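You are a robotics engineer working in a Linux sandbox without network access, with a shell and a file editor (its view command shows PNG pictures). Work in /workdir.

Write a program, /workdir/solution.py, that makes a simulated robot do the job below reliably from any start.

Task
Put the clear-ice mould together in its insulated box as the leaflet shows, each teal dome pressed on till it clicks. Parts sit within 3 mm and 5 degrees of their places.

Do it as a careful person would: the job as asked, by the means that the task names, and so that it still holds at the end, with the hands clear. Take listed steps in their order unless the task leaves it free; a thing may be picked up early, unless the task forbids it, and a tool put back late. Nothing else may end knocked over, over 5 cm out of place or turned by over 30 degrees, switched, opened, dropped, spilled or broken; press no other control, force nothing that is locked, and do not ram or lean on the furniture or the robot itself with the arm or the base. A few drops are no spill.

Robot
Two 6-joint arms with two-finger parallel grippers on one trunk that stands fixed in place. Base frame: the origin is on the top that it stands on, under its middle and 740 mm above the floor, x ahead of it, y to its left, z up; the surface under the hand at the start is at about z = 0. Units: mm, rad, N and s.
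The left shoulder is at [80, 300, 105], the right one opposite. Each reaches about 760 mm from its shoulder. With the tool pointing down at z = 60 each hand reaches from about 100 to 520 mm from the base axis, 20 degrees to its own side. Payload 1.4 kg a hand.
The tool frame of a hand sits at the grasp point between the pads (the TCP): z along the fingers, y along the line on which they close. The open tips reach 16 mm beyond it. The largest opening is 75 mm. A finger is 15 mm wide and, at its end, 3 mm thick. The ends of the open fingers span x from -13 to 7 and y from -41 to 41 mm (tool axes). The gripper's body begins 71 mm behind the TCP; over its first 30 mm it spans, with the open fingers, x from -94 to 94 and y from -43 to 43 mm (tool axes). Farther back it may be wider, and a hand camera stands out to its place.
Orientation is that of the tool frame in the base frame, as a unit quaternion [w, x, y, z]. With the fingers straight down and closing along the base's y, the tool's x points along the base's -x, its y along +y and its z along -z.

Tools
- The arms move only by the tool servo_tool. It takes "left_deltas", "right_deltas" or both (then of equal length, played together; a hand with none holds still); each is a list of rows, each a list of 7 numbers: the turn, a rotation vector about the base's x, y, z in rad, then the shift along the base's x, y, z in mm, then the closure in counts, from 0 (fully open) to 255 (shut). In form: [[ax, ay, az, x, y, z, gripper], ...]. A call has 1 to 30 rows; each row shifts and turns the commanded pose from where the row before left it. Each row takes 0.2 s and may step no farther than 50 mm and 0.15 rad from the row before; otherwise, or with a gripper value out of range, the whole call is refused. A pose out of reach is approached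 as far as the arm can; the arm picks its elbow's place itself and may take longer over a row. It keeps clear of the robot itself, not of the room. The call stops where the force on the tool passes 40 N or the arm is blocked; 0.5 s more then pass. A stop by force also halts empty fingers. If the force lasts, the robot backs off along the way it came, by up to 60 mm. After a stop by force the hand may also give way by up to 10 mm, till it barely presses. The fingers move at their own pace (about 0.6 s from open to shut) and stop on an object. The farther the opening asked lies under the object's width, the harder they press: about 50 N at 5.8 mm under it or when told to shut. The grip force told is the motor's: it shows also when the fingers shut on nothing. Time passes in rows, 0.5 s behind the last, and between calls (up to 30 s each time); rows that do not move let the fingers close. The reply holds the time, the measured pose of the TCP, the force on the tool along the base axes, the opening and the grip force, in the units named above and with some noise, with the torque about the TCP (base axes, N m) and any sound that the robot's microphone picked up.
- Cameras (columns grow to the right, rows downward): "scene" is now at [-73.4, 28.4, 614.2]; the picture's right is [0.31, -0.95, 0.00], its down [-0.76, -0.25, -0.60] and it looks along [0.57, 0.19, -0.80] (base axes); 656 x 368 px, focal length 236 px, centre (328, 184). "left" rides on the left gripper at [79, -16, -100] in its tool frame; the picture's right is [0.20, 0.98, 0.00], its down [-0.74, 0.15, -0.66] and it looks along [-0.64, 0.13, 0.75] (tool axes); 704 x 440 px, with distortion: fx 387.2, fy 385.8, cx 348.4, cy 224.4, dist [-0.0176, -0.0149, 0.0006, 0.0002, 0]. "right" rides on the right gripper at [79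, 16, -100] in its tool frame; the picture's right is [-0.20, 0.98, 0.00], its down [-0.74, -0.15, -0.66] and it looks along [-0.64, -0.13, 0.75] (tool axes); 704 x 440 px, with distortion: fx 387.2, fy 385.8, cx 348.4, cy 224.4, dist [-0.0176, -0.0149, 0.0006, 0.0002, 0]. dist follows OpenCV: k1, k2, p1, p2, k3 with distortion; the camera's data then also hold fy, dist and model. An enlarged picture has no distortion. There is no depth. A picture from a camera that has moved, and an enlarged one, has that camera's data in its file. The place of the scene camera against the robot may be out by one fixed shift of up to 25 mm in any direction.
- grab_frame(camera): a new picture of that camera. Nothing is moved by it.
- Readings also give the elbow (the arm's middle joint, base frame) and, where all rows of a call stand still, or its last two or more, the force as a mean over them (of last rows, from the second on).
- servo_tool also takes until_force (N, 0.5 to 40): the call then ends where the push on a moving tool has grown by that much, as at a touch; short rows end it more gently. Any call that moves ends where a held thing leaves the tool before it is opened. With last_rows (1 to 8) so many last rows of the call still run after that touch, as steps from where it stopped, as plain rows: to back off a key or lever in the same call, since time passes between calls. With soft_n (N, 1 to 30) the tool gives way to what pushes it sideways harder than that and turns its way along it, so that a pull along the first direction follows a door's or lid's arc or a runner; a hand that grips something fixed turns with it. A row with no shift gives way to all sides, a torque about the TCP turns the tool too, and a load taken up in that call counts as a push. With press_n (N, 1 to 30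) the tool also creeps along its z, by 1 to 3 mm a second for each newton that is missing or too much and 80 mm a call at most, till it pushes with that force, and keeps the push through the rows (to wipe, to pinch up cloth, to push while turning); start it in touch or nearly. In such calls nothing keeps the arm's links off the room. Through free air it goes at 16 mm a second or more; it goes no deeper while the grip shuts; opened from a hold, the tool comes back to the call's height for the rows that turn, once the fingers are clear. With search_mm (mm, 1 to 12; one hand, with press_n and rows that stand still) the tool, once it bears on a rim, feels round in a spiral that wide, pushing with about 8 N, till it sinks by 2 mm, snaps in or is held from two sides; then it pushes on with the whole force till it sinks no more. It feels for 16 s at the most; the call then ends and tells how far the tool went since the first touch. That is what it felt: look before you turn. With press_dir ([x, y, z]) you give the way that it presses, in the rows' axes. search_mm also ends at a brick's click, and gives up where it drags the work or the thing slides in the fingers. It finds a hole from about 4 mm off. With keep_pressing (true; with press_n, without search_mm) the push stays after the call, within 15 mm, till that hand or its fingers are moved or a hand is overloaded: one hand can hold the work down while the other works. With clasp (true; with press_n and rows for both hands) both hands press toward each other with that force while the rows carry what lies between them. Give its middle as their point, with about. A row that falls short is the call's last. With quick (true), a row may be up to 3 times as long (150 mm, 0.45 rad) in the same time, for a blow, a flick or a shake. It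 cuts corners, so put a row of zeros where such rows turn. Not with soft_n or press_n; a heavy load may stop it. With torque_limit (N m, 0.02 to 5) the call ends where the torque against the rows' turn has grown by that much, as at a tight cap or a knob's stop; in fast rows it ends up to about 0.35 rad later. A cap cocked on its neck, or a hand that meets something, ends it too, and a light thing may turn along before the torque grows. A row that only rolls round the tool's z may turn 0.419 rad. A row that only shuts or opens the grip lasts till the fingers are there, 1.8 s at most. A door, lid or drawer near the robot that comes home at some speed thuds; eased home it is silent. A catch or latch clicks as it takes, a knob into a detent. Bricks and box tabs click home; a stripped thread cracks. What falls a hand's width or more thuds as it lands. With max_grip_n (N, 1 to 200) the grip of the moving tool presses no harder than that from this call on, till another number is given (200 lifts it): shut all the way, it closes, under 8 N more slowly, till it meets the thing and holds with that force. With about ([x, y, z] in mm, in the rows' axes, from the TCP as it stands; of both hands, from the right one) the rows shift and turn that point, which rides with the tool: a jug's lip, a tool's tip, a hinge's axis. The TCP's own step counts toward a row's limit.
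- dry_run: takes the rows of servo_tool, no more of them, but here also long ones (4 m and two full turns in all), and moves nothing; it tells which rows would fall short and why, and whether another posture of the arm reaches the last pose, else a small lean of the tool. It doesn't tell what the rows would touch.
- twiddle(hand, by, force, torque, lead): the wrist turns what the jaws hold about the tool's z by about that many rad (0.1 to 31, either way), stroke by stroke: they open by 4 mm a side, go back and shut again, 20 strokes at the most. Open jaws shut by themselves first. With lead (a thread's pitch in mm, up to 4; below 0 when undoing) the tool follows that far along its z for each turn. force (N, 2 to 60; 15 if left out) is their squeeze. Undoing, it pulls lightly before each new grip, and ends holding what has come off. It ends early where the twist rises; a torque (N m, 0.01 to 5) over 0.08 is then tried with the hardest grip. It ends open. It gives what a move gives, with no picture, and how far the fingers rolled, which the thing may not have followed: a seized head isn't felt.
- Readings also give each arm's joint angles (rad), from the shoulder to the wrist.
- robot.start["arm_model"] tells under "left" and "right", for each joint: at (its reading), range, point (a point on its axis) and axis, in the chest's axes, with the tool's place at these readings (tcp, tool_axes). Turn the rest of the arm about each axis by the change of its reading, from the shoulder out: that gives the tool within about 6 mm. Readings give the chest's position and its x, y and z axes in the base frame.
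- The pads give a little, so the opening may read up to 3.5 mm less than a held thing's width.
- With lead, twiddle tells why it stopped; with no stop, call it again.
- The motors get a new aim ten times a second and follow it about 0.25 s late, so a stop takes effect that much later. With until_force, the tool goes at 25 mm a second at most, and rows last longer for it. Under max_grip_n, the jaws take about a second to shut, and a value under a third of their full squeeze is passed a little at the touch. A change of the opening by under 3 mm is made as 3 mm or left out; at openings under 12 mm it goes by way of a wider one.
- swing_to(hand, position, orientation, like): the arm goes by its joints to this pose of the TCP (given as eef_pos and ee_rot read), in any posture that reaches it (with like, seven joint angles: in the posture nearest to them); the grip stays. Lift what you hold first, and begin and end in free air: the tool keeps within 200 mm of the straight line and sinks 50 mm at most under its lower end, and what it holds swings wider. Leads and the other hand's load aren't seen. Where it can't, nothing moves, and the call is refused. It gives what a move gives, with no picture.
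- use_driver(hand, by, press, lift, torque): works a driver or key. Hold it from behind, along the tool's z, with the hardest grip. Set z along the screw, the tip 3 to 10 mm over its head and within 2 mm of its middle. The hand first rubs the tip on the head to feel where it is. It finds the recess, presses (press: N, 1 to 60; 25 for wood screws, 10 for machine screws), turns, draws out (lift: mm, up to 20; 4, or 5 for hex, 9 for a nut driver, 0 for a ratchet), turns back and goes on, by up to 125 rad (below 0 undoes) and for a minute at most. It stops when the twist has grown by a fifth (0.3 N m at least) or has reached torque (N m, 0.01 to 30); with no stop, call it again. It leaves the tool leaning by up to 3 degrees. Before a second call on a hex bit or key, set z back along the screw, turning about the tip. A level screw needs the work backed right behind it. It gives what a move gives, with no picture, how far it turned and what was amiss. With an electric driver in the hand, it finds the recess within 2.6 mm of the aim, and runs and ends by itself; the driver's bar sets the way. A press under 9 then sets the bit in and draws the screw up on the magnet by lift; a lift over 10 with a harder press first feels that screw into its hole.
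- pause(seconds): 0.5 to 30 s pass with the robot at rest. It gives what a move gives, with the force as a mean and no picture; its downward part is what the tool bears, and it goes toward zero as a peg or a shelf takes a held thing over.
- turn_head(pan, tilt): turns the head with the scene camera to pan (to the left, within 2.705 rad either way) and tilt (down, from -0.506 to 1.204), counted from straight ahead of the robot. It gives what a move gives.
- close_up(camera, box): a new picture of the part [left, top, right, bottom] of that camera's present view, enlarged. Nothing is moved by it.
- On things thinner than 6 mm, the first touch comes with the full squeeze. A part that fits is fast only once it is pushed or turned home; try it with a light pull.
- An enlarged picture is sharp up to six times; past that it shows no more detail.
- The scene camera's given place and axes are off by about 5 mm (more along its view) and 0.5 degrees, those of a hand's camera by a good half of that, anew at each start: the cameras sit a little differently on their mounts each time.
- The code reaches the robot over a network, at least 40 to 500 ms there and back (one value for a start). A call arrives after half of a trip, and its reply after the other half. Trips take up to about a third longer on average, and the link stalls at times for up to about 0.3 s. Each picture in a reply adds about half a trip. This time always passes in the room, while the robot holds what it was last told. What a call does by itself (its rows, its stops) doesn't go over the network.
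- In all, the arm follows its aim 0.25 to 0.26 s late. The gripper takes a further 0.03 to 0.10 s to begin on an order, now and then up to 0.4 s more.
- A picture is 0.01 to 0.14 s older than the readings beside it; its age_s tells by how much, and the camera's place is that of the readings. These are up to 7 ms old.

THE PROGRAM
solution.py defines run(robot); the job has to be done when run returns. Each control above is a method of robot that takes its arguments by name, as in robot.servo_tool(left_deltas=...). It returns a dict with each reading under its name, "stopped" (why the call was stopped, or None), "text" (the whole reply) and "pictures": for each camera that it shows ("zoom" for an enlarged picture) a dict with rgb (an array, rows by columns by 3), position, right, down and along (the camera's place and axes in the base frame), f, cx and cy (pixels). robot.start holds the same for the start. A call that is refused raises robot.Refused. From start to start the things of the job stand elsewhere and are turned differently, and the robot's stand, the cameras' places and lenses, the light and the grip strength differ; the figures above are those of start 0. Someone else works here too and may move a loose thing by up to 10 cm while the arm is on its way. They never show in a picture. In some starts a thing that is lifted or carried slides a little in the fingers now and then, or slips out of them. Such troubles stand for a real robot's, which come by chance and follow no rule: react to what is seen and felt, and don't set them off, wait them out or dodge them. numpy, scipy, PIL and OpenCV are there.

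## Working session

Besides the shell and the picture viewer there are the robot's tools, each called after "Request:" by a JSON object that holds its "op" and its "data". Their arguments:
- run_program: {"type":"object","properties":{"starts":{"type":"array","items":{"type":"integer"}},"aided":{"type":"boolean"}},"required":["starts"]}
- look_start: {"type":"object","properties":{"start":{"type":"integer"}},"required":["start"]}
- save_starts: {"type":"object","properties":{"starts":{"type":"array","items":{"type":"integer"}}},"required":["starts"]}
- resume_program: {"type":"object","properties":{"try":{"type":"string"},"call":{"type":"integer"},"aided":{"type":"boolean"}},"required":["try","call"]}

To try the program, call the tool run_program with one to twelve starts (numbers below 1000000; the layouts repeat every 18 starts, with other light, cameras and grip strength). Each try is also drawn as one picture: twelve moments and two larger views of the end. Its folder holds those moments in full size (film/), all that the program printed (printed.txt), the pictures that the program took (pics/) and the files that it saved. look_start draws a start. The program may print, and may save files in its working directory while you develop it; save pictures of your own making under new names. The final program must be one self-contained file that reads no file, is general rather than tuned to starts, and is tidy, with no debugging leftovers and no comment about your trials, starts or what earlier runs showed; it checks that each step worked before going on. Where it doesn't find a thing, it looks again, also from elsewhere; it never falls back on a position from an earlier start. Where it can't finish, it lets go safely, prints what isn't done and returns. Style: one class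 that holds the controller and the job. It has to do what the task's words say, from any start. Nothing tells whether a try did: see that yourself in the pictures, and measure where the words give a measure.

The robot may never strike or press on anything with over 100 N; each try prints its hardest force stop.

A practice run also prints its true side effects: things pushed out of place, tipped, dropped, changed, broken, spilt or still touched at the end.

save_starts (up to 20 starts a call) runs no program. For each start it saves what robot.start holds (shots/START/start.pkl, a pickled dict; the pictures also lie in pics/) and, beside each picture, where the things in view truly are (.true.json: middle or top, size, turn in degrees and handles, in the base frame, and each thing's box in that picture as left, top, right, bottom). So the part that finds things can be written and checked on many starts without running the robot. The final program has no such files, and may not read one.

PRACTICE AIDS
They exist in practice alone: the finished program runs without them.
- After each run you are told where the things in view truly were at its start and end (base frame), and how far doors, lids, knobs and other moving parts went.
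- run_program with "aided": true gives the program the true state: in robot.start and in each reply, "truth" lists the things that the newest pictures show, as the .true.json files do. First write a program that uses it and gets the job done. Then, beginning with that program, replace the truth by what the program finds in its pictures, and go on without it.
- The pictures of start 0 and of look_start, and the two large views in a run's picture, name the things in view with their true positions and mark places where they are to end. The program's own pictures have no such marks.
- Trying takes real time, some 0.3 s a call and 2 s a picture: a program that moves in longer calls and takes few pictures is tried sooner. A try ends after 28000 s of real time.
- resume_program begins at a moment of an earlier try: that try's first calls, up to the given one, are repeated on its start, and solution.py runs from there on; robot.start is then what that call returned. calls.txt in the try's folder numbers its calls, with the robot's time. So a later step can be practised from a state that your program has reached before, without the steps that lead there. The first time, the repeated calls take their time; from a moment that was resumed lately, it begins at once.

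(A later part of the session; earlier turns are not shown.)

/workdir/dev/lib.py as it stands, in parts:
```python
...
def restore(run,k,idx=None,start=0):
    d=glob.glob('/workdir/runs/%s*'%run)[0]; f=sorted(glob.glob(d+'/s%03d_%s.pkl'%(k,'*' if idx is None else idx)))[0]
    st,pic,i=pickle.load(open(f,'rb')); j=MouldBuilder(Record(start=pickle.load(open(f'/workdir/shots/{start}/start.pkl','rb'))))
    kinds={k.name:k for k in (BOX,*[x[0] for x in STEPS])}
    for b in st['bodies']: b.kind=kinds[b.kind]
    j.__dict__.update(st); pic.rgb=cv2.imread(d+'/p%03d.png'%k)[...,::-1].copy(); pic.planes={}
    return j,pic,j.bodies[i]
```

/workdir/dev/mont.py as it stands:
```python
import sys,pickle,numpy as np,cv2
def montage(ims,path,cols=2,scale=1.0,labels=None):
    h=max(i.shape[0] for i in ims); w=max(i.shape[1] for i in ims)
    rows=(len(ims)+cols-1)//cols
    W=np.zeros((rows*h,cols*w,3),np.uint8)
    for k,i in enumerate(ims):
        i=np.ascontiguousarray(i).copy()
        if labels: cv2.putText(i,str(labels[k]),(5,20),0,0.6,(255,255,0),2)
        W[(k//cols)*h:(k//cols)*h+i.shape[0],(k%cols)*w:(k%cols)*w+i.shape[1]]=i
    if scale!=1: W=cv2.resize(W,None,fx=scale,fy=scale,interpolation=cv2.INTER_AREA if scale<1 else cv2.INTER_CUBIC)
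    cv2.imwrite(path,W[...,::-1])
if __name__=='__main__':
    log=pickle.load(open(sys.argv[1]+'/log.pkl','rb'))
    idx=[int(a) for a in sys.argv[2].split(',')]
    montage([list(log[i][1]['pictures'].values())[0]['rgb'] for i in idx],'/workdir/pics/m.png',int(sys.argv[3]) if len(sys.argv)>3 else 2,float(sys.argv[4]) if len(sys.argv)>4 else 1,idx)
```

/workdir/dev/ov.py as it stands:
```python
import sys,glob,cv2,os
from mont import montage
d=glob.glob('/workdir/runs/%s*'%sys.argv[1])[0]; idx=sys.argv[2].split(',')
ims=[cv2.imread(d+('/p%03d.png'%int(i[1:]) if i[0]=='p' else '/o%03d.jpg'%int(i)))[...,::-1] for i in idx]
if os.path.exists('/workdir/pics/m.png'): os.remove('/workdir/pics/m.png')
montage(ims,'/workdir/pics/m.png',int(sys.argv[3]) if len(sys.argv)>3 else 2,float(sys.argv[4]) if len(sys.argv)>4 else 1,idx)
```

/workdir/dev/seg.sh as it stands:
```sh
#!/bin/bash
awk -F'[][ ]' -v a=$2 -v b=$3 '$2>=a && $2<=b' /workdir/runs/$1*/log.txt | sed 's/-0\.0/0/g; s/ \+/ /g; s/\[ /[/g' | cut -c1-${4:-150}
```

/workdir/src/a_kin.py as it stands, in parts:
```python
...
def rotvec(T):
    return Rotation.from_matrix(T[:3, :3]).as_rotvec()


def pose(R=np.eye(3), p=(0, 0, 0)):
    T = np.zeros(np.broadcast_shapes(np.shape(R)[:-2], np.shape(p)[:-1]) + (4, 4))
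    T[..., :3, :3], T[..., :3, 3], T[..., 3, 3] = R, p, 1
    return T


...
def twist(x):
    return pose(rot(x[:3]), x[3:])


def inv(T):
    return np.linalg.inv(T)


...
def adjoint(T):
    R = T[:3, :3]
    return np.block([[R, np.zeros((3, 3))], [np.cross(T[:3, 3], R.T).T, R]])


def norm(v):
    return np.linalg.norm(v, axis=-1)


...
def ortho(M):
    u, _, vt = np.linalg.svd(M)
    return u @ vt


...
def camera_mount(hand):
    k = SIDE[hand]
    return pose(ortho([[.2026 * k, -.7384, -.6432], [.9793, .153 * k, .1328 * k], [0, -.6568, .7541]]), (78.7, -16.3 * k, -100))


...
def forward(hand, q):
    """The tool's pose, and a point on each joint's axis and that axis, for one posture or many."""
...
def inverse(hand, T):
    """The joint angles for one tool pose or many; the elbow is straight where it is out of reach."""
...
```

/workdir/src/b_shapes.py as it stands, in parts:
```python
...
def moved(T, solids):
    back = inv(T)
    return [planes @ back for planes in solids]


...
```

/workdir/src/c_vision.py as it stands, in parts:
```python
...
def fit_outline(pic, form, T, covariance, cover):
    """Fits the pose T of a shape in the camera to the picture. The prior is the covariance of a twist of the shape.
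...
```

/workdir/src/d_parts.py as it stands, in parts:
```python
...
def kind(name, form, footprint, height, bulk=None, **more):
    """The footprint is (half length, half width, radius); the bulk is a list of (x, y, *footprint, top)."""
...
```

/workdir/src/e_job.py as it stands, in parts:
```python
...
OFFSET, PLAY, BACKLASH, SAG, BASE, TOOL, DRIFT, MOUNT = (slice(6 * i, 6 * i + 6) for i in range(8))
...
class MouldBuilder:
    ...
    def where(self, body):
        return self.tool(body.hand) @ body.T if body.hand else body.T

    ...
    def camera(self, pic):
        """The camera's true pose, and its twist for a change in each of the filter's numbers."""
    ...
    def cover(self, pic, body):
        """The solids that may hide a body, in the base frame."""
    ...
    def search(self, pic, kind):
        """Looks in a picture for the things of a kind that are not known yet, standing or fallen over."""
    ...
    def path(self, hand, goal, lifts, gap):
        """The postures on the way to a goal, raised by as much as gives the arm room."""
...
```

```bash
cd /workdir; for s in 2 12 1 15 11 13; do dev/sum.sh 013_start$s | awk -v s=$s '/^==/{p=($2=="013_start" s)} p' | cut -c1-130 | head -26; done
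```

```text
== 013_start2
31 long l30: (0 0.3 1.0|0.4)
65 long l12: (-0.4 -0.1 0.4|0.3)
104 short l27: (0.6 1.2 0.8|0.4)
144 short l24: (0.8 1.7 1.1|0.8)
184 deck l12: (0.9 0.8 0.3|0.3)
209 cup r48: (0.3 0.3 -0.1|0.2)
230 cup r33: (1.0 -0.1 -0.6|0.3)
255 cup l48: !None left hand out of reach, approached as far as the arm can !None left hand out of reach, approached as far as the
273 cup l30: (0.4 -1.9 -1.8|1.0)
295 dome r33: !snap@15 (1.4 -0.7 -0.4|0.5)
324 dome r36: !snap@19 (-0.5 0.1 0.3|0.3)
354 dome r45: !stopped in row 7 (right hand): the held thing left the tool;  SLIP 367 (369.5 -4.5 188.4|5.9 -7.8 -2.8)
372 dome l12: !snap@21 (0.3 -0.1 1.2|0.3)
402 vent r33: (-0.2 0.2 -0.3|0.3)
431 vent r42: (-0.3 0.6 0.1|0.4)
461 vent r45: detour nopick
479 vent l45: LOWER-F@512 LOWER-F@532 LOWER-F@548 LOWER-F@590 LOWER-F@631 LOWER-F@672
676 vent l49: False (-1.0 -2.8 -1.7|0.5)
708 vent l24: LOWER-F@756 LOWER-F@792 False (-0.6 -2.4 -2.6|0.7)
818 vent l24:
852 vent l29: nopick end@932 1346s
== 013_start12
38 long l27: (-0.3 -0.1 0.9|0.1)
71 long l24: (0.3 -0.7 0.4|0.3)
111 short l27: (-0.2 -0.2 0.6|0.1)
154 short l30: (0.3 0.4 0.8|0.3)
190 deck l6: (0.9 1.0 0.4|0.4)
220 cup l12: (0.4 0.1 -1.2|1.1)
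246 cup l15: (0.2 0.4 -0.6|0.4)
265 cup l3: (-0.2 -0.4 -2.0|0.3)
285 dome l15: !snap@17 (0.4 0.5 0.9|0.4)
321 dome l12: !snap@13 (0.8 -0.4 0.7|0.1)
349 dome l18: !snap@17 (-0.1 -0.7 -0.9|0.2)
374 vent l24: nopick
380 vent l24: (0.8 0.6 -2.6|0.6)
405 vent l21:
431 vent l24: (-1.5 0.4 -0.3|0.6)
453 vent l3: detour fallen
479 vent l33: fallen False (1.2 -3.8 1.8|0.8)
516 vent l28: (0.8 -2.7 1.6|1.5) end@557 803s
== 013_start1
31 long l39: (-0.2 -0.1 0.4|0.4)
65 long l27: (-0.2 -0.2 0.2|0.2)
97 short l39: LOWER-F@137 (-0.1 -0.8 0.7|0.6)
153 short l30: (-0.9 0.9 -0.2|0.4)
183 deck l27: (1.0 0.6 0.1|0.1)
210 cup r36: (-0.2 -1.4 0.1|0.3)
239 cup r24: (-0.7 0.1 -0.3|0.3)
262 cup r30: (-0.1 -0.1 -0.4|0.5)
283 dome r33: !snap@20 (1.4 -1.0 0.6|0.2)
316 dome r24: !snap@16 (0.2 -0.8 0.3|0.6)
363 dome r18: !snap@17 (-0.6 1.2 0.6|0.1)
390 vent l30: (0.5 0.8 -0.7|0.4)
427 vent l33: (-2.0 0.5 -0.2|0.6)
456 vent r45: (-2.2 -0.1 0.5|1.6) end@509 922s
== 013_start15
31 long l30: (-0.2 -0.2 0.8|0.3)
63 long l15: (-0.2 -0.4 0.3|0.2)
92 short l27: (0.2 0.5 0.6|0.5)
125 short l24: (0.4 0.6 0.7|0.2)
156 deck l12: (0.9 0.5 0.1|0.2)
191 cup l27: (0.2 -0.1 -0.3|0.3)
214 cup l39: (0.1 -0.2 -0.2|0.3)
237 cup r45: (-0.4 0.5 -0.2|0.3)
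265 dome r36: !snapstopped in row 2 (right hand): the arm was blocked; the comma (0 -0.7 0.1|0)
302 dome r27: !snap@16 (-0.3 0.3 0.8|0.2)
335 dome r39: detour
363 dome r48: !stopped in row 2 (right hand): the arm was blocked; the comma PRESS-F@400
403 dome r49: !snap@7 (0 -0.6 0.3|0.5)
435 vent r51: (-0.3 0.1 -0.7|0.4)
465 vent r42: (-0.2 0.1 0.1|0.5)
489 vent r33: nopick
503 vent l30: (0.5 0.7 -0.3|1.1) end@536 856s
== 013_start11
31 long l30: (-0.9 0 0.7|0.3)
56 long l18: (-1.2 -0.3 0.4|0.3)
112 short l30: (-0.1 0.4 0.3|0.6)
147 short l27: (0.2 -0.4 0.8|0.2)
181 deck l18: (0.9 0.6 0.1|0.2)
213 cup r39: nopick
222 cup r21: (0.9 0.1 -0.6|0.4)
248 cup r30: (0 0.4 -0.4|0.2)
269 cup l39: (0.1 -0.7 0|0.2)
294 dome r24: !snap@17 (-0.3 -0.3 1.3|0.1)
322 dome r30: !snap@12 (0.7 -0.7 0.4|0.2)
350 dome r39: nopick !stopped in row 25 (right hand): the arm was blocked; the comm
357 dome r39: !stopped in row 2 (right hand): the arm was blocked; the comma PRESS-F@395
398 dome r42: !stopped in row 2 (right hand): the arm was blocked; the comma PRESS-F@421
424 dome r45: !stopped in row 2 (right hand): the arm was blocked; the comma PRESS-F@455
458 dome r42: !stopped in row 2 (right hand): the arm was blocked (hand on s PRESS-F@491
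494 dome r42: !stopped in row 2 (right hand): the arm was blocked; the comma PRESS-F@522
525 dome r45: !stopped in row 2 (right hand): the arm was blocked; the comma PRESS-F@558
561 dome r42: !stopped in row 2 (right hand): the arm was blocked; the comma PRESS-F@594
597 dome r42: !snapstopped in row 2 (right hand): the arm was blocked; the comma (0.3 -1.9 0.4|0.1)
631 vent r45: (0.4 -0.1 -0.1|0.7)
657 vent r36: (-1.2 1.2 1.1|0.5)
699 vent r30: (-0.6 1.2 0.6|0.8) end@731 1011s
== 013_start13
31 long l36: (-0.9 -0.4 0.5|0.6)
78 long l24: (0 -0.4 0.3|0.2)
112 short l30: (-0.7 1.8 0.2|0.8)
145 short l30: (-0.6 -1.9 0.3|0.6)
186 deck l21: (1.1 0.7 0.2|0.1)
215 cup r36: (-0.6 -0.3 -0.9|0.3)
237 cup r33: (1.0 -0.3 -0.7|0.3)
269 cup l39: (-0.4 -1.0 0.1|0.3)
293 dome r27: !stopped in row 2 (right hand): the arm was blocked; the comma PRESS-F@329
332 dome r31: !snap@12 (-0.6 -2.0 1.0|0.6)
365 dome r36: PRESS-F@393
396 dome r40: PRESS-F@446
449 dome r40: nopick
515 dome r21: detour
604 dome l21: LOWER-F@659 LOWER-F@700 LOWER-F@741
817 dome l21: LOWER-F@874 LOWER-F@915 LOWER-F@956
1057 dome l23:
1175 dome l26: LOWER-F@1230 LOWER-F@1271 LOWER-F@1312
1389 dome l29:
1489 dome l24: LOWER-F@1557
1664 dome r37:
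1774 dome l35: LOWER-F@1829 LOWER-F@1870 LOWER-F@1911
2012 dome r36: LOWER-F@2059 LOWER-F@2100 LOWER-F@2123
2193 dome l31: nopick
2258 dome l33: LOWER-F@2313 LOWER-F@2354 LOWER-F@2395
```

```bash
cd /workdir; dev/seg.sh 013_start6 0 64 170 | grep -v "trial" | grep -v " scene \(cup\|dome\|vent\)" | cut -c1-165
```

```text
[0 0] o001 left fingers held OK share 0.73 hits 81 u2 1.0 d [-0.1 -0.1 0.1] [-1.2 -0.5 -0.3] 
[0 0] o002 right fingers held OK share 0.89 hits 101 u2 2.0 d [0. 0. 0.1] [-0.6 -2.6 0.9] 
[2 5] move l 13 z 197.8 e [-1.3 0.1 1.5] eq [2 -5 -3 2 0 -17] F [0 1 1] gap 75.0 
[4 9] move r 13 z 197.3 e [-1.4 0. 1. ] eq [3 -8 2 -1 -12 -3] F [0 0 1] gap 75.0 
[6 9] o003 scene box OK share 0.84 hits 346 u2 0.1 d [-0. 0.1 0. ] [-0.1 1.2 -1.9] (471.5 6.4 0|0 0.0 90.1)
[7 17] move r 19 z 210.6 e [-0. -0.4 1.1] eq [0 -4 2 -2 -1 3] F [-1 -1 -2] gap 75.0 
[8 17] o004 right fingers held OK share 0.87 hits 98 u2 0.1 d [-0. -0. -0.] [-0. -0. -0.] 
[8 17] o004 right box OK share 0.80 hits 259 u2 2.3 d [0.2 -0.1 -2.4] [-12. 8.7 -0.6] (464.8 4.3 0|0 0.0 89.9)
[9 21] move r 8 z 209.7 e [-0.9 0.4 0.3] eq [2 0 -2 3 0 -6] F [1 2 2] gap 75.0 
[10 21] o005 right fingers held OK share 0.86 hits 96 u2 0.1 d [-0. -0. -0.] [-0. -0. -0.] 
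[10 21] o005 right box OK share 0.87 hits 229 u2 0.8 d [0.2 0.1 -0.2] [-1.7 -0. -1. ] (465.1 4.4 0|0 0.0 89.9)
[11 26] move r 19 z 200.6 e [-0. 0.3 2.2] eq [3 -6 -4 2 -2 5] F [0 -1 1] gap 75.0 
[12 32] move l 23 z 207.2 e [-1. -0.7 -2.3] eq [-3 2 5 -1 1 3] F [0 1 0] gap 75.0 
[13 32] o006 left fingers held OK share 0.84 hits 93 u2 0.6 d [-0. -0. 0.1] [-0. 0.1 -0.2] 
[13 32] o006 left box OK share 0.93 hits 213 u2 2.5 d [-2.5 1.3 -1.1] [-18. -2.4 9.9] (463.1 2.1 0|0 0.0 89.9)
[14 35] move l 8 z 209.0 e [-0.7 0.2 -0.5] eq [-2 -1 2 1 1 -3] F [2 -2 1] gap 75.0 
[15 35] o007 left fingers held OK share 0.87 hits 97 u2 0.2 d [-0. -0. 0.] [-0. 0. -0.] 
[15 35] o007 left box OK share 0.76 hits 230 u2 2.0 d [0.1 0.5 -0.1] [-3.6 1.3 2.6] (461.6 2.6 0|0 0.0 89.9)
[16 40] move l 18 z 195.5 e [-0.7 -0. 1.4] eq [0 -5 -2 1 4 -2] F [1 1 2] gap 75.0 
[18 40] o008 scene short baffle OK share 0.88 hits 112 u2 0.0 d [0. -0. -0.] [0.1 0.2 -0.1] (353.4 235.0 6.0|0.0 0 -173.7)
[19 40] o009 scene short baffle OK share 0.89 hits 116 u2 0.1 d [0. -0. -0.1] [-3.9 0.5 -0.1] (484.5 249.3 6.0|0.0 0 -173.7)
[20 40] o010 scene long baffle OK share 0.96 hits 227 u2 0.0 d [0. 0. 0.] [-0.1 -0.2 0.1] (414.8 278.1 6.0|0.0 0.0 6.2)
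[21 40] o011 scene long baffle OK share 0.97 hits 230 u2 0.0 d [0. 0. 0.] [-0. -0.1 0. ] (411.0 313.9 6.0|0.0 0.0 6.2)
[22 40] o012 scene deck OK share 1.00 hits 454 u2 0.5 d [-0. 0. -0.] [-0.2 -0.4 -0.6] (172.0 104.1 -0.2|0 -0.1 171.0)
[31 40] SURVEY None
[31 40] PLAN long baffle left tilt 33 grip [-20. 0. 42.] cost 1.7 (414.7 278.2 6.0|0.0 0.0 6.1) -> (492.1 2.7 16.5|0.0 0.1 90.0)
[32 57] move l 13 z 129.8 e [-0.3 -0.7 2.3] eq [-2 -3 -6 7 1 3] F [1 1 1] gap 26.3 
[33 57] o022 left long baffle OK share 0.95 hits 131 u2 3.4 d [0.3 -0.1 0.1] [-5.6 6.1 0.7] (412.1 280.5 6.0|0.0 0.0 6.2)
[34 59] move l 6 z 84.2 e [-1.9 0.9 -1. ] eq [2 -2 3 5 1 1] F [0 0 1] gap 26.3 
[35 59] o023 left long baffle OK share 0.78 hits 131 u2 0.2 d [0.1 -0. 0.2] [0. 1.2 -0.1] (412.1 281.5 6.0|0.1 0.0 6.4)
[36 61] move l 1 z 85.4 e [-0.3 -1. 0.5] eq [1 -2 -1 2 -8 2] F [0 -1 0] gap 26.3 
[37 62] move l 4 z 58.7 e [-0.3 -1. 1.4] eq [-2 -7 2 -1 -2 1] F [-1 -1 2] gap 26.3 
[38 63] move l 1 z 58.9 e [-0.2 -0.7 -0.1] eq [0 1 -1 3 -4 3] F [0 0 1] gap 26.3 
[39 64] move l 1 z 59.0 e [0.1 -0.7 0.1] eq [0 0 0 0 -4 1] F [0 0 0] gap 26.3 
[40 65] move l 1 z 59.0 e [0.1 0.2 0. ] eq [-1 0 0 -1 2 -1] F [1 0 0] gap 26.3 
[41 67] move l 6 z 59.0 e [0.1 -0.2 0. ] eq [0 0 0 0 -2 0] F [1 0 0] gap 3.1 
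[41 67] TAKE_HOLD True
[42 69] move l 4 (411.4 281.6 22.3|0.2 0.5 6.5) e [-0.8 -0.5 -1.5] eq [-2 6 -3 7 0 2] F [1 1 -2] gap 3.1 
[43 71] move l 4 (410.8 281.9 77.3|0.1 0.1 6.5) e [-1.3 0.3 1.4] eq [0 -5 -2 7 0 1] F [0 1 -2] gap 3.1 
[44 77] move l 26 (492.8 11.9 102.3|5.9 -0.5 -89.5) e [-0.3 1.5 -0.1] eq [1 -1 0 5 5 2] F [-3 1 -2] gap 3.1 
[45 77] o024 scene box OK share 0.87 hits 287 u2 0.9 d [0. 0. 0.] [-0. 0.2 0.3] (461.0 2.7 0.6|0.0 0.1 90.0)
[45 77] o024 scene long baffle held OK share 0.89 hits 288 u2 2.1 d [-0.1 -0.5 -0.4] [-2.1 2.4 -0.6] (495.1 14.1 102.1|5.9 -1.0 -89.9)
[46 77] o025 left box OK share 0.96 hits 227 u2 4.7 d [-0.6 0.4 0.1] [0.3 -2.5 -0.6] (460.9 2.8 0.6|0.1 0.1 90.0)
[46 77] o025 left long baffle held OK share 0.83 hits 115 u2 7.2 d [-0.3 0.4 -0.1] [0.4 -0.5 1.4] (493.6 14.1 103.4|5.8 -0.9 -89.8)
[47 80] move l 6 (490.4 4.3 80.2|5.1 -0.7 -90.2) e [-0.8 1.8 -1.7] eq [3 5 -5 13 -1 -3] F [3 -1 1] gap 3.1 
[48 81] move l 1 (493.4 2.8 82.7|5.8 -1.1 -90.0) e [0.9 0.7 0. ] eq [2 0 0 -1 1 -1] F [2 0 0] gap 3.1 
[49 81] o026 scene box OK share 0.89 hits 304 u2 0.8 d [0. 0. -0.] [0. 0.2 0.2] (461.0 2.7 0.6|0.0 0.2 90.0)
[49 81] o026 scene long baffle held OK share 0.93 hits 304 u2 2.6 d [0.2 0. -0. ] [0.4 1. -1.1] (494.4 2.5 81.8|5.9 -1.1 -90.1)
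[50 81] o027 left box OK share 0.96 hits 229 u2 3.3 d [-0.1 0.1 -0.2] [0.1 -0.3 -0.2] (461.0 2.8 0.6|0.0 0.2 90.0)
[50 81] o027 left long baffle held OK share 0.75 hits 104 u2 0.5 d [-0.1 0. 0. ] [-0. -0.1 0. ] (494.2 2.5 82.0|5.9 -1.0 -89.9)
[51 83] move l 1 (491.8 3.9 80.6|5.3 -0.7 -89.8) e [-0.9 1.1 -1.2] eq [0 0 2 4 3 3] F [0 1 -2] gap 3.1 
[52 84] move l 1 (492.6 3.1 81.0|5.5 -0.8 -90.0) e [0. 0.2 -0.2] eq [-1 1 -2 2 3 -1] F [1 -1 0] gap 3.1 
[53 84] o028 left box OK share 0.91 hits 230 u2 3.8 d [-0. -0. -0.1] [0.1 -0. -0.7] (461.0 2.8 0.6|0.0 0.2 90.0)
[53 84] o028 left long baffle held OK share 0.81 hits 111 u2 0.3 d [-0. 0. 0.] [-0. -0. 0.] (492.7 3.0 81.6|5.5 -0.8 -89.9)
[54 86] move l 5 (491.6 3.3 70.3|4.4 -0.2 -89.8) e [-0.4 0. 2.3] eq [0 -7 4 -2 0 2] F [-1 0 0] gap 3.1 
[55 87] move l 1 (491.1 3.7 64.5|3.7 0.1 -89.8) e [0. 0.1 -3. ] eq [0 6 0 0 -1 0] F [-2 2 -1] gap 3.1 
[56 89] move l 8 (491.8 3.8 42.0|1.9 0.5 -90.0) e [0.3 1.4 -0.1] eq [-2 -4 4 -1 13 -1] F [0 1 0] gap 3.1 
[57 92] move l 9 (490.7 4.3 16.5|-0.2 0.2 -89.9) e [-1.1 1.2 0. ] eq [0 -2 2 5 5 2] F [-1 1 0] gap 3.1 
[57 92] LOWER True
[57 92] PUT True
[58 93] move l 3 z 69.7 e [-0.6 -1.1 1.3] eq [-2 -2 -2 2 0 0] F [2 -1 0] gap 14.2 
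[59 95] move l 4 z 96.4 e [-0.1 -0.2 2.3] eq [0 -8 6 -5 0 0] F [-4 2 -2] gap 14.2 
[60 96] move l 3 z 137.1 e [1.6 -0.7 -2.7] eq [0 17 -20 7 0 -1] F [-3 2 -2] gap 14.2 
[60 96] LET_GO None
[61 96] o029 left box FAIL share 0.39 hits 88 u2 2.2 d [-0.2 0.2 -0.1] [-0.7 -1.3 0.3] 
[61 96] o029 left long baffle OK share 0.61 hits 111 u2 13.5 d [-1.9 -0.6 0.1] [-1. 8.1 5.4] (495.0 4.7 20.3|-2.3 -0.3 -90.0)
[62 96] o030 scene box OK share 0.86 hits 324 u2 0.4 d [0. 0. -0.] [-0. 0.1 0.1] (459.2 2.4 0.6|0.0 0.2 89.8)
[62 96] o030 scene long baffle FAIL share 0.42 hits 139 u2 14.8 d [-0.6 0. -0.2] [1.8 -3.1 -4.6] 
[62 96] SEATED False (2.4 -4.7 3.8|2.3)
[64 105] move l 30 z 192.5 e [-0.4 0.2 0.6] eq [-2 4 -6 5 5 0] F [0 -1 0] gap 14.2 
```

```bash
cd /workdir/dev; python3 ov.py 013_start6 28,29,30,27 2 1
```

```text
(no output)
```

View /workdir/pics/m.png

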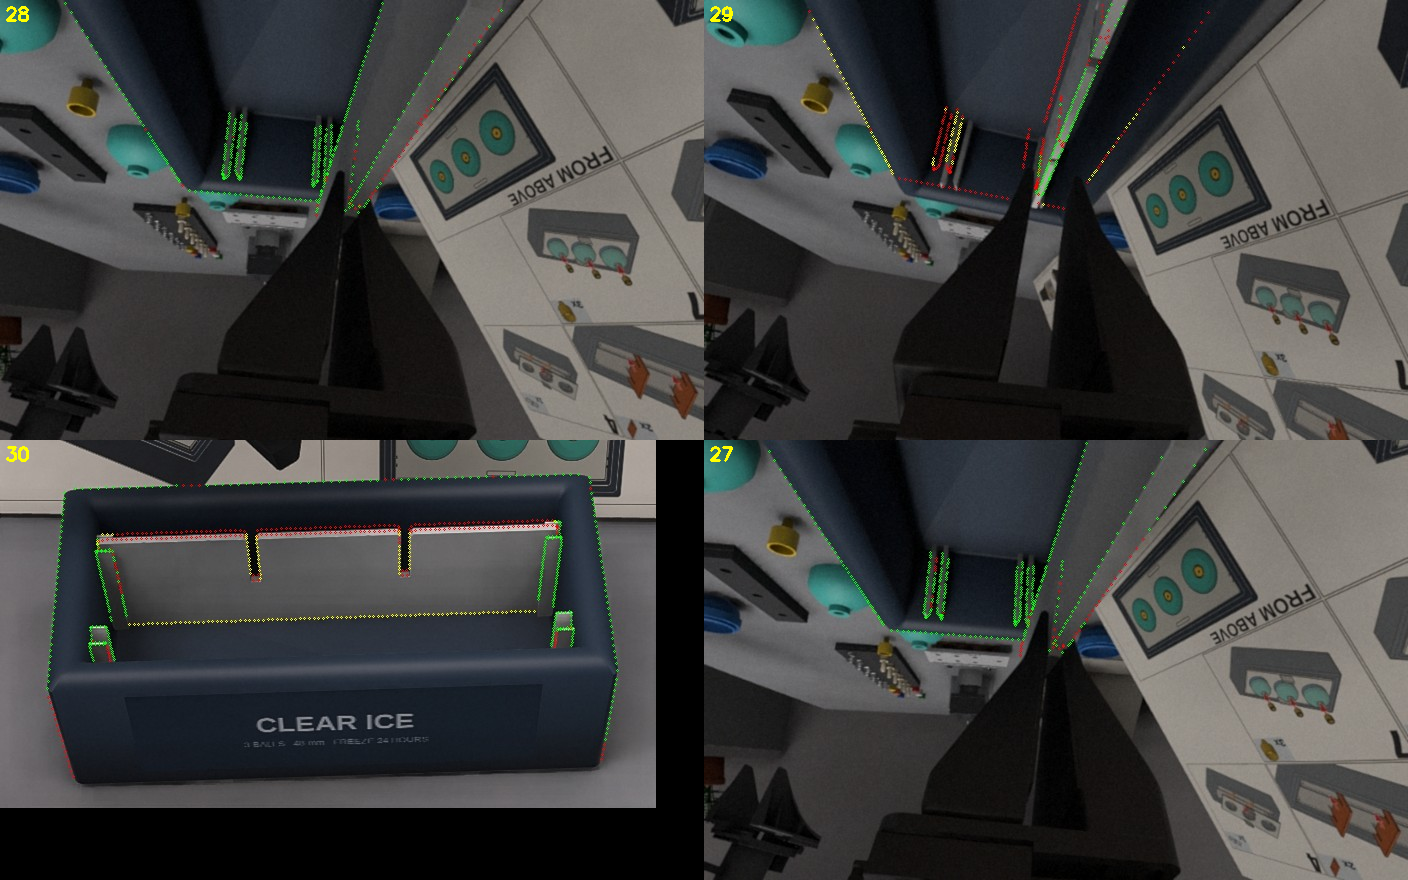

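```bash
cd /workdir/dev; cat > a1.py <<'E'
from lib import *
for run in sys.argv[1:]:
    d='/workdir/runs/'+run; M={}; out=[]; n=0
    ks=sorted({int(os.path.basename(f)[1:].split('_')[0]) for f in glob.glob(d+'/s[0-9]*_*.pkl')})
    for k in ks[:330]:
        st,pic,i=pickle.load(open(glob.glob(d+'/s%03d_*.pkl'%k)[0],'rb'))
        if pic.camera=='scene': continue
        h=pic.camera; q=st['arms'][h].q; m=inv(forward(h,q)[0])@pic.told; M.setdefault(h,[]).append((k,q,pic.told,m))
    for h,L in M.items():
        m0=pose(ortho(np.median([l[3][:3,:3] for l in L],0)),np.median([l[3][:3,3] for l in L],0))
        dq=np.array([inverse(h,t@inv(m0))-q for k,q,t,m in L])*1e3; big=np.abs(dq).max(1)
        print(run,h,len(L),'mount diff',(inv(camera_mount(h))@m0)[:3,3],np.degrees(rotvec(inv(camera_mount(h))@m0)),'pct',np.percentile(big,[50,80,90,97]),[(L[i][0],dq[i].round().astype(int).tolist()) for i in np.argsort(-big)[:3]])
E
python3 a1.py 013_start6 013_start0 013_start7 013_start13 013_start2 013_start4 2>&1 | cut -c1-260
```

```text
013_start6 right 2 mount diff [-0.33 -0.06 -1.43] [ 0.05 -0.01 -0.02] pct [0.98 1.05 1.07 1.09] [(5, [1, -1, 1, -1, 0, 0]), (4, [-1, 0, 0, 0, 0, 0])]
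013_start6 left 8 mount diff [ 0.03 -0.79 -0.46] [ 0.02  0.04 -0.08] pct [ 4.03  5.19  7.61 11.31] [(29, [0, -6, 13, -2, -1, -1]), (25, [0, -3, 5, -2, 0, 0]), (28, [1, -4, 5, -2, -1, 0])]
013_start0 right 8 mount diff [ 0.17  0.07 -0.99] [ 0.03  0.03 -0.04] pct [3.94 6.11 6.38 6.79] [(72, [1, -3, 7, -1, 0, 0]), (71, [2, -5, 6, -3, -1, -3]), (70, [1, -4, 6, -3, -1, -2])]
013_start0 left 45 mount diff [ 0.45 -0.68 -0.34] [-0.02  0.06 -0.06] pct [2.25 6.03 8.41 9.58] [(30, [0, -6, 12, -3, -1, 0]), (66, [0, -6, 10, -3, 1, 0]), (28, [0, -6, 9, -5, -1, 0])]
013_start7 right 73 mount diff [ 0.15  0.04 -0.83] [-0.06 -0.03 -0.02] pct [2.02 4.39 5.26 8.82] [(174, [0, -16, 32, -17, 0, 1]), (172, [0, -5, 9, -5, 0, 1]), (173, [0, -6, 9, -4, 0, 0])]
013_start7 left 102 mount diff [ 0.53 -0.39 -0.02] [-0.06  0.02  0.  ] pct [1.7  3.35 4.42 5.33] [(65, [0, -4, 6, -3, 2, 0]), (67, [0, -3, 6, 0, 1, 1]), (66, [0, -3, 6, -2, 1, -1])]
013_start13 right 100 mount diff [-0.52 -0.02 -1.2 ] [ 0.   -0.08 -0.01] pct [1.63 3.73 6.35 7.73] [(315, [-9, 1, 0, -2, 3, 7]), (314, [-9, 1, 0, -2, 3, 7]), (197, [-8, 0, 1, -2, 2, 6])]
013_start13 left 119 mount diff [ 0.44 -0.76 -0.22] [-0.   -0.01 -0.02] pct [2.61 3.37 5.47 7.59] [(31, [-1, -8, 14, -5, 0, 0]), (25, [-1, -6, 11, -6, 0, 0]), (68, [-1, -5, 9, -3, -1, 1])]
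013_start2 right 53 mount diff [0.6  0.51 0.81] [0.03 0.03 0.03] pct [ 2.5   7.83  8.61 19.58] [(95, [-1, 15, -28, 14, 2, 2]), (101, [0, 12, -22, 14, -2, -2]), (73, [-1, 11, -18, 10, 0, 1])]
013_start2 left 127 mount diff [-0.36 -0.42  0.57] [0.04 0.06 0.  ] pct [2.43 5.37 7.57 8.57] [(67, [2, 9, -12, 7, -3, -2]), (132, [3, 5, -10, 6, -2, -2]), (29, [0, 5, -9, 6, 0, 0])]
013_start4 left 80 mount diff [-0.37 -0.53 -0.15] [-0.01  0.01 -0.02] pct [1.72 3.02 3.83 6.34] [(100, [-1, -5, 9, -3, -1, 1]), (97, [-1, -4, 8, -4, 0, 0]), (98, [-1, -4, 7, -4, 0, 0])]
013_start4 right 1 mount diff [-0.45  0.45  0.68] [ 0.01 -0.   -0.09] pct [0. 0. 0. 0.] [(102, [0, 0, 0, 0, 0, 0])]
```

```bash
cd /workdir/dev; cat > a2.py <<'E'
from lib import *
def free(run,k,idx=None):
    j,pic,b=restore(run,k,idx); cam,J=j.camera(pic); T=j.where(b)
    N=adjoint(inv(T)@cam)*np.array([.02,.02,.02,4,4,4])
    f=fit_outline(pic,b.kind.form,inv(cam)@T,N@N.T,moved(inv(cam),j.cover(pic,b)))
    camt=T@inv(inv(cam)@T@twist(f.root@f.u)); h=pic.camera; q=j.arms[h].q
    tool=camt@inv(camera_mount(h)@twist(j.x[j.arms[h].errors][MOUNT]))
    print(k,b.kind.name,'share %.2f'%f.share,'q',q,'cam err',(camt-cam)[:3,3],np.degrees(rotvec(camt@inv(cam))),'dq',((inverse(h,tool)-inverse(h,j.tool(h)))*1e3).round())
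if __name__=='__main__':
    for k in (25,27,28,29): free('013_start6',k,102)
    for m in pickle.load(open('/workdir/runs/013_start6/moves.pkl','rb')):
        if 52<=m['n']<=60: print(m['n'],m['q'],((m['q']-m['q0'])*1e3).round(),((m['cmd']-m['q'])*1e3).round())
E
python3 a2.py; ls ../runs/013_start6/pics | tail -12; cat ../runs/013_start6/pics/$(ls ../runs/013_start6/pics | grep left.json | tail -1)
```

```text
25 box share 0.96 q [-0.49  0.67 -0.72 -0.38 -0.47 -1.04] cam err [-2.15 -1.48 -0.47] [0.05 0.58 0.3 ] dq [-4.  2. -2.  4. -0. 11.]
27 box share 0.98 q [-0.51  0.66 -0.63 -0.48 -0.47 -1.01] cam err [-0.75 -0.27 -0.47] [-0.07  0.37  0.37] dq [ 0.  3. -4.  2. -1.  8.]
28 box share 0.92 q [-0.51  0.66 -0.63 -0.47 -0.47 -1.02] cam err [-1.98  1.86 -2.97] [-0.81  0.39  0.67] dq [  7. -18.  40. -28. -13.  12.]
29 box share 0.78 q [-0.49  0.89 -1.06 -0.16 -0.51 -1.02] cam err [-3.99  1.9  -8.22] [ 1.03  1.94 -0.08] dq [-1. 18.  0. 20.  1. -1.]
52 [-0.51  0.66 -0.63 -0.47 -0.47 -1.02] [-1.  1. -2. -3. -0. -4.] [  1.  -4.  -1. -14. -17.  -8.]
54 [-0.51  0.68 -0.62 -0.48 -0.47 -1.01] [-0. 22.  4. -2. -0.  2.] [ 0. 27. -7.  2.  0. -2.]
55 [-0.51  0.69 -0.62 -0.47 -0.47 -1.01] [ 0. 12.  0.  0. -1.  0.] [-0. 20. -3. -0.  1. -0.]
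56 [-0.5   0.74 -0.61 -0.49 -0.48 -1.02] [  9.  42.  11. -19. -13.  -7.] [  7.  24.   5. -11. -24.  -8.]
57 [-0.49  0.77 -0.56 -0.54 -0.51 -1.02] [ 10.  30.  49. -49. -22.  -0.] [  6.  24.   9. -17. -17.   0.]
58 [-0.49  0.76 -0.56 -0.54 -0.51 -1.02] [-2. -2. -2.  2. -0. -0.] [ 2. -1. -1. -2.  0.  0.]
59 [-0.49  0.77 -0.67 -0.44 -0.51 -1.02] [  -0.    3. -108.   98.    0.    0.] [  0.  29. -23.  17.  -0.  -0.]
60 [-0.49  0.89 -1.06 -0.16 -0.51 -1.02] [   1.  122. -390.  279.   -0.   -0.] [-1.  9.  0.  8.  0.  0.]
057_left.json
057_left.png
060_zoom.json
060_zoom.png
061_left.json
061_left.png
065_left.json
065_left.png
075_left.json
075_left.png
076_zoom.json
076_zoom.png
{"position": [472.9, 139.3, 176.8], "right": [0.9852, 0.153, -0.0782], "down": [0.1143, -0.2435, 0.9631], "along": [0.1282, -0.9577, -0.2574], "f": 387.2, "cx": 348.4, "cy": 224.4, "fy": 385.8, "dist": [-0.0176, -0.0149, 0.0006, 0.0002, 0], "model": "radial", "age_s": 0.127}
```

```bash
cd /workdir/dev; cat > a3.py <<'E'
import re,glob,numpy as np,pickle,json,os
rows=[]
for d in sorted(glob.glob('/workdir/runs/013_*')):
    mv={m['n']:m for m in pickle.load(open(d+'/moves.pkl','rb'))}
    ages=[json.load(open(f)).get('age_s') for f in sorted(glob.glob(d+'/pics/*.json')) if re.search('(left|right).json',f)]
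    last=None; seen=set(); tag=''; lastn=0
    for l in open(d+'/log.txt'):
        m=re.match(r'\[(\d+) (\d+)\] +(.*)',l)
        if not m: continue
        n=int(m[1]); s=m[3]
        if n>900: break
        if s.startswith('move'): lastn=n; tag='mv'
        if s.startswith('LET_GO'): tag='letgo'
        g=re.match(r'o(\d+) (left|right) (box) +(OK|FAIL) share ([\d.]+) hits (\d+) u2 ([\d.]+) d \[(.*?)\] \[(.*?)\]',s)
        if g and g[1] not in seen and n>20 and lastn in mv:
            seen.add(g[1]); M=mv[lastn]
            rows.append((os.path.basename(d)[9:],int(g[1]),tag,g[4],float(g[5]),int(g[6]),float(g[7]),np.linalg.norm(np.array(g[8].split(),float)),M['q'][2],np.abs(M['q']-M['q0']).max(),len(M['path']),M['q'][1:4].sum()))
for tag,sel in (('letgo',lambda r:r[2]=='letgo'),('travel',lambda r:r[2]=='mv' and r[10]>9),('small',lambda r:r[2]=='mv' and r[10]<=9)):
    R=[r for r in rows if sel(r)]; print(tag,len(R),'fail',sum(r[3]=='FAIL' for r in R),'u2 pct',np.percentile([r[6] for r in R],[50,80,95]).round(1),'rot',np.percentile([r[7] for r in R],[50,80,95]).round(2))
print('failed or odd with many points:')
for r in rows:
    if r[5]/max(r[4],.05)>120 and (r[4]<.55 or r[6]>14): print(r[:7],'j3 %.2f step %.2f pitch %.2f'%(r[8],r[9],r[11]))
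E
python3 a3.py | head -60
```

```text
letgo 129 fail 6 u2 pct [0.9 2.  3.6] rot [0.1  0.17 0.22]
travel 154 fail 7 u2 pct [1.  2.2 4. ] rot [0.14 0.24 0.56]
small 393 fail 28 u2 pct [1.  2.3 4.8] rot [0.1  0.14 0.22]
failed or odd with many points:
('6', 29, 'letgo', 'FAIL', 0.39, 88, 2.2) j3 -1.06 step 0.39 pitch -0.34
```

```bash
cd /workdir; dev/seg.sh 013_start13 293 332 175 | sed 's/share //; s/hits //' | cut -c1-150
```

```text
[293 407] o089 scene box OK 0.66 139 u2 0.2 d [0. -0. 0.] [-0. 0.1 0.1] (466.5 101.3 0.8|0.0 0.0 89.7)
[293 407] o089 scene deck FAIL 0.41 131 u2 1.2 d [0. 0. 0.] [-0.1 -0.1 0. ] 
[293 407] o089 scene cup OK 0.74 142 u2 12.5 d [0.3 0.2 0. ] [0.4 2. 0.9] (467.1 179.7 60.1|0.1 0.3 5.8)
[293 407] SEATED True (-0.4 -1.0 0.1|0.3)
[293 407] PLAN dome right tilt 27 grip [-0. 0. 11.] cost 2.9 (484.5 -208.2 -0.1|0 0 0.0) -> (465.9 23.5 87.1|0.0 0.0 89.6)
[294 416] move l 27 z 201.3 e [-2.1 1.3 0.8] eq [13 -1 -2 0 -2 -5] F [0 0 1] gap 67.2 
[295 420] move r 16 z 88.3 e [-2.4 2.7 -0.5] eq [-1 -3 6 0 21 2] F [-2 0 -1] gap 75.0 
[296 420] o090 right dome OK 0.86 109 u2 0.9 d [-0.1 -0.1 -0. ] [1.4 1.5 1. ] (485.2 -207.1 0.0|-0.1 0 0.0)
[297 422] move r 6 z 50.1 e [-0.2 -0.5 1.8] eq [-1 -3 -3 6 -1 1] F [1 0 0] gap 75.0 
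[298 422] o091 right dome OK 0.89 115 u2 0.2 d [-0. -0. -0.] [-0.2 0.6 0.4] (484.9 -206.5 0.1|-0.1 0 0.0)
[299 424] move r 4 z 21.3 e [0.2 -0.4 0.3] eq [-2 0 -2 2 1 0] F [1 0 1] gap 75.0 
[300 426] move r 6 z 21.8 e [0.1 -0.5 0.5] eq [-1 -2 1 -1 0 0] F [1 0 1] gap 58.5 
[300 426] TAKE_HOLD True
[301 427] move r 3 (483.0 -207.5 18.0|0.0 0.1 -0.1) e [-2.2 -0.4 -0.7] eq [0 -5 9 -1 1 0] F [0 0 -2] gap 58.5 
[302 429] move r 4 (469.2 -210.1 70.1|0.0 -0.1 0) e [0.2 -0. 1.4] eq [0 -1 -4 4 0 0] F [0 0 -1] gap 58.5 
[303 433] move r 18 (463.0 18.4 123.3|-0.5 -1.2 53.5) e [-1.7 0.1 3.5] eq [2 -3 -9 11 0 -2] F [0 0 1] gap 58.5 
[304 433] o092 right box OK 0.82 46 u2 0.7 d [0.1 0.1 0. ] [-0.1 0.6 -0.8] (466.5 101.2 0.8|0.0 0.0 89.7)
[304 433] o092 right deck OK 0.82 125 u2 16.6 d [0.1 -0.3 0.1] [0. -1.4 -0.7] (465.7 102.1 73.1|-0.1 0.0 89.7)
[304 433] o092 right cup FAIL 0.30 42 u2 0.2 d [0. -0. -0.] [-0.1 -0.1 0. ] 
[304 433] o092 right dome held OK 0.57 70 u2 0.1 d [0.1 -0.2 0. ] [0.6 0.2 0. ] (462.0 19.1 125.2|-0.6 -1.3 53.4)
[305 436] move r 7 (464.5 22.8 98.0|-0.2 -0.7 53.6) e [-1.7 -0.7 -1.9] eq [1 -1 8 1 -1 -2] F [-1 0 0] gap 58.5 
[306 437] move r 1 (465.8 23.3 99.2|-0.4 -1.2 53.6) e [0.1 -0.4 -0.6] eq [-1 0 2 -1 0 -1] F [2 1 0] gap 58.5 
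[307 437] o093 right box OK 0.73 81 u2 7.5 d [-0. 0.1 -0.1] [-0.6 1.1 0.7] (466.5 101.2 0.8|0.0 0.0 89.7)
[307 437] o093 right deck FAIL 0.25 43 u2 0.2 d [0. -0. -0.] [-0.1 0. 0. ] 
[307 437] o093 right cup FAIL 0.11 10 u2 0.0 d [-0. 0. 0.] [0. 0. 0.] 
[307 437] o093 right dome held FAIL 0.48 60 u2 0.3 d [0.1 0.1 0. ] [-0.2 -0. 0.1] 
[308 437] o094 right box OK 0.77 85 u2 1.1 d [-0. 0. -0.] [-0.2 0. 0.1] (466.5 101.2 0.8|0.0 0.0 89.7)
[308 437] o094 right deck FAIL 0.26 45 u2 0.8 d [0. -0.1 -0. ] [-0.1 0. -0.1] 
[308 437] o094 right cup FAIL 0.15 13 u2 0.0 d [-0. 0. 0.] [0. 0. 0.1] 
[308 437] o094 right dome held OK 0.57 72 u2 0.1 d [-0. 0.2 0. ] [-0.3 -0.1 0.2] (467.0 23.3 98.5|-0.3 -1.0 53.7)
[309 439] move r 1 (465.0 23.2 97.8|0.2 -0.8 53.8) e [-0.6 -0.2 -0.7] eq [0 2 -1 4 2 1] F [0 0 0] gap 58.5 
[310 440] move r 1 (465.4 22.9 98.7|0.1 -0.9 53.8) e [-0.4 -0.7 -1.4] eq [-1 2 1 2 0 0] F [1 0 -1] gap 58.5 
[311 441] move r 1 (467.2 24.4 98.3|0 -1.3 53.8) e [1.1 0.7 -0.7] eq [0 1 2 -7 -2 0] F [2 1 1] gap 58.5 
[312 442] move r 1 (467.0 24.0 97.8|0 -1.2 53.8) e [1.1 -0.1 -0.2] eq [-1 0 1 -4 0 1] F [1 1 2] gap 58.5 
[313 443] move r 1 (464.0 21.7 97.3|0.3 -0.5 53.8) e [-1.7 -1.7 -2.2] eq [0 3 0 11 -2 1] F [1 1 0] gap 58.5 
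[314 444] move r 1 (465.8 23.8 103.8|-0.1 -1.7 53.9) e [-0.2 0. 3.2] eq [1 -8 2 -1 -1 0] F [2 2 0] gap 58.5 
[315 444] o095 right box OK 0.91 99 u2 5.4 d [-0. 0.2 -0. ] [-0.8 0.3 0.6] (466.5 101.2 0.8|0.0 0.0 89.7)
[315 444] o095 right deck FAIL 0.10 17 u2 0.1 d [-0. -0. -0.] [-0. -0. -0.] 
[315 444] o095 right cup FAIL 0.12 13 u2 0.0 d [0. -0. 0.] [-0. -0. -0.] 
[315 444] o095 right dome held OK 0.62 77 u2 0.1 d [-0.1 -0.1 -0. ] [-0. -0. 0.] (466.1 24.1 103.1|0 -1.9 53.9)
[316 445] move r 1 (465.9 24.3 102.1|0 -1.7 53.9) e [-0.1 0.5 0.7] eq [1 -1 0 -1 0 0] F [0 0 0] gap 58.5 
[317 445] o096 right box OK 0.90 99 u2 1.8 d [0. 0.1 0. ] [0.1 -0. -0.4] (466.5 101.2 0.8|0.0 0.0 89.7)
[317 445] o096 right deck FAIL 0.09 14 u2 0.2 d [-0. -0. -0.] [-0.1 -0. -0. ] 
[317 445] o096 right cup FAIL 0.12 12 u2 0.0 d [0. -0. 0.] [0. -0. -0.] 
[317 445] o096 right dome held OK 0.56 70 u2 0.1 d [-0. 0. -0.] [-0.1 0. 0. ] (465.8 24.1 102.4|0 -1.8 53.9)
[318 448] move r 5 (466.0 24.4 91.9|0.3 -0.7 53.9) e [0.1 0.5 3.7] eq [1 -6 -3 1 -2 0] F [-3 -2 0] gap 58.5 
[319 449] move r 1 (465.9 24.4 91.9|0.3 -0.6 53.9) e [-0.1 -0.1 3.8] eq [0 -8 1 -1 0 0] F [-2 -1 2] gap 58.5 
[320 450] move r 1 (466.0 24.6 91.8|0.2 -0.7 53.9) e [0.1 0.2 3.7] eq [0 -8 0 -1 0 0] F [0 0 4] gap 58.5 
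[320 450] LOWER True
[320 450] PUT True
[321 451] move r 1 (466.0 24.4 90.1|0.2 -0.4 53.9) e [0.1 -0.2 6.4] eq [1 -13 -1 1 -3 1] F [-2 -1 9] gap 58.5 push 6
[322 452] move r 1 (465.8 24.0 89.2|0.2 -0.3 53.9) e [-0.1 -0.4 5.5] eq [0 -11 -2 3 -3 1] F [-4 -2 14] gap 58.5 push 9
[323 453] move r 1 (466.2 23.6 88.4|0.1 0 53.9) e [0.5 -0.7 4.7] eq [1 -7 -6 5 -7 3] F [-4 -2 16] gap 58.5 push 13
[324 454] move r 1 (465.1 23.0 86.1|0.1 0.3 54.0) e [-0.5 -1.1 2.5] eq [2 -6 0 5 -9 3] F [-4 -2 23] gap 58.5 push 16
[325 455] move r 1 (465.1 22.3 85.1|0.0 0.5 54.0) e [0.1 -2.5 1.6] eq [0 -6 2 5 -10 5] F [-4 -2 24] gap 58.5 push 19
[326 456] move r 1 (464.4 21.9 80.2|0.2 1.3 54.0) e [-0.4 -2.6 -3.2] eq [0 8 -6 13 -12 5] F [-6 -3 24] gap 58.5 push 22
[327 457] move r 1 (464.1 20.7 83.7|-0.4 1.0 53.9) e [-1.4 -3.5 1. ] eq [3 -11 12 5 -21 5] F [-2 0 23] gap 58.5 push 26
[328 458] !! servo_tool stopped in row 2 (right hand): the arm was blocked; the commanded pose is now the measured one stopped in row 2 (right hand): 
[328 458] move r 1 (466.7 23.6 89.9|-0.7 -0.3 53.9) e [0.7 -0.6 7. ] eq [4 -16 2 -2 -17 3] F [-2 0 4] gap 58.2 push 29
[329 459] move r 1 (466.8 23.6 89.9|-0.7 -0.2 53.9) e [0.1 -0.1 -0. ] eq [0 1 -1 1 -2 0] F [-2 -1 4] gap 58.2 push 4
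[329 459] PRESS False
[330 460] move r 3 z 101.8 e [-3.2 -3.2 -9.6] eq [0 17 1 18 -4 0] F [2 1 1] gap 67.2 
[331 462] move r 4 z 114.6 e [-2.8 -1.6 -10.5] eq [2 19 3 13 -3 3] F [-3 -2 -2] gap 67.2 
[332 463] move r 4 z 124.3 e [2.4 0.8 -45.3] eq [0 -8 208 -110 -5 5] F [-2 0 0] gap 67.2 
[332 463] LET_GO None
[332 463] PLAN dome right tilt 31 grip [0. 0. 11.] cost 6.3 (466.8 23.6 89.9|-0.7 -0.2 53.9) -> (465.9 23.5 87.1|0.0 0.0 89.7)
```

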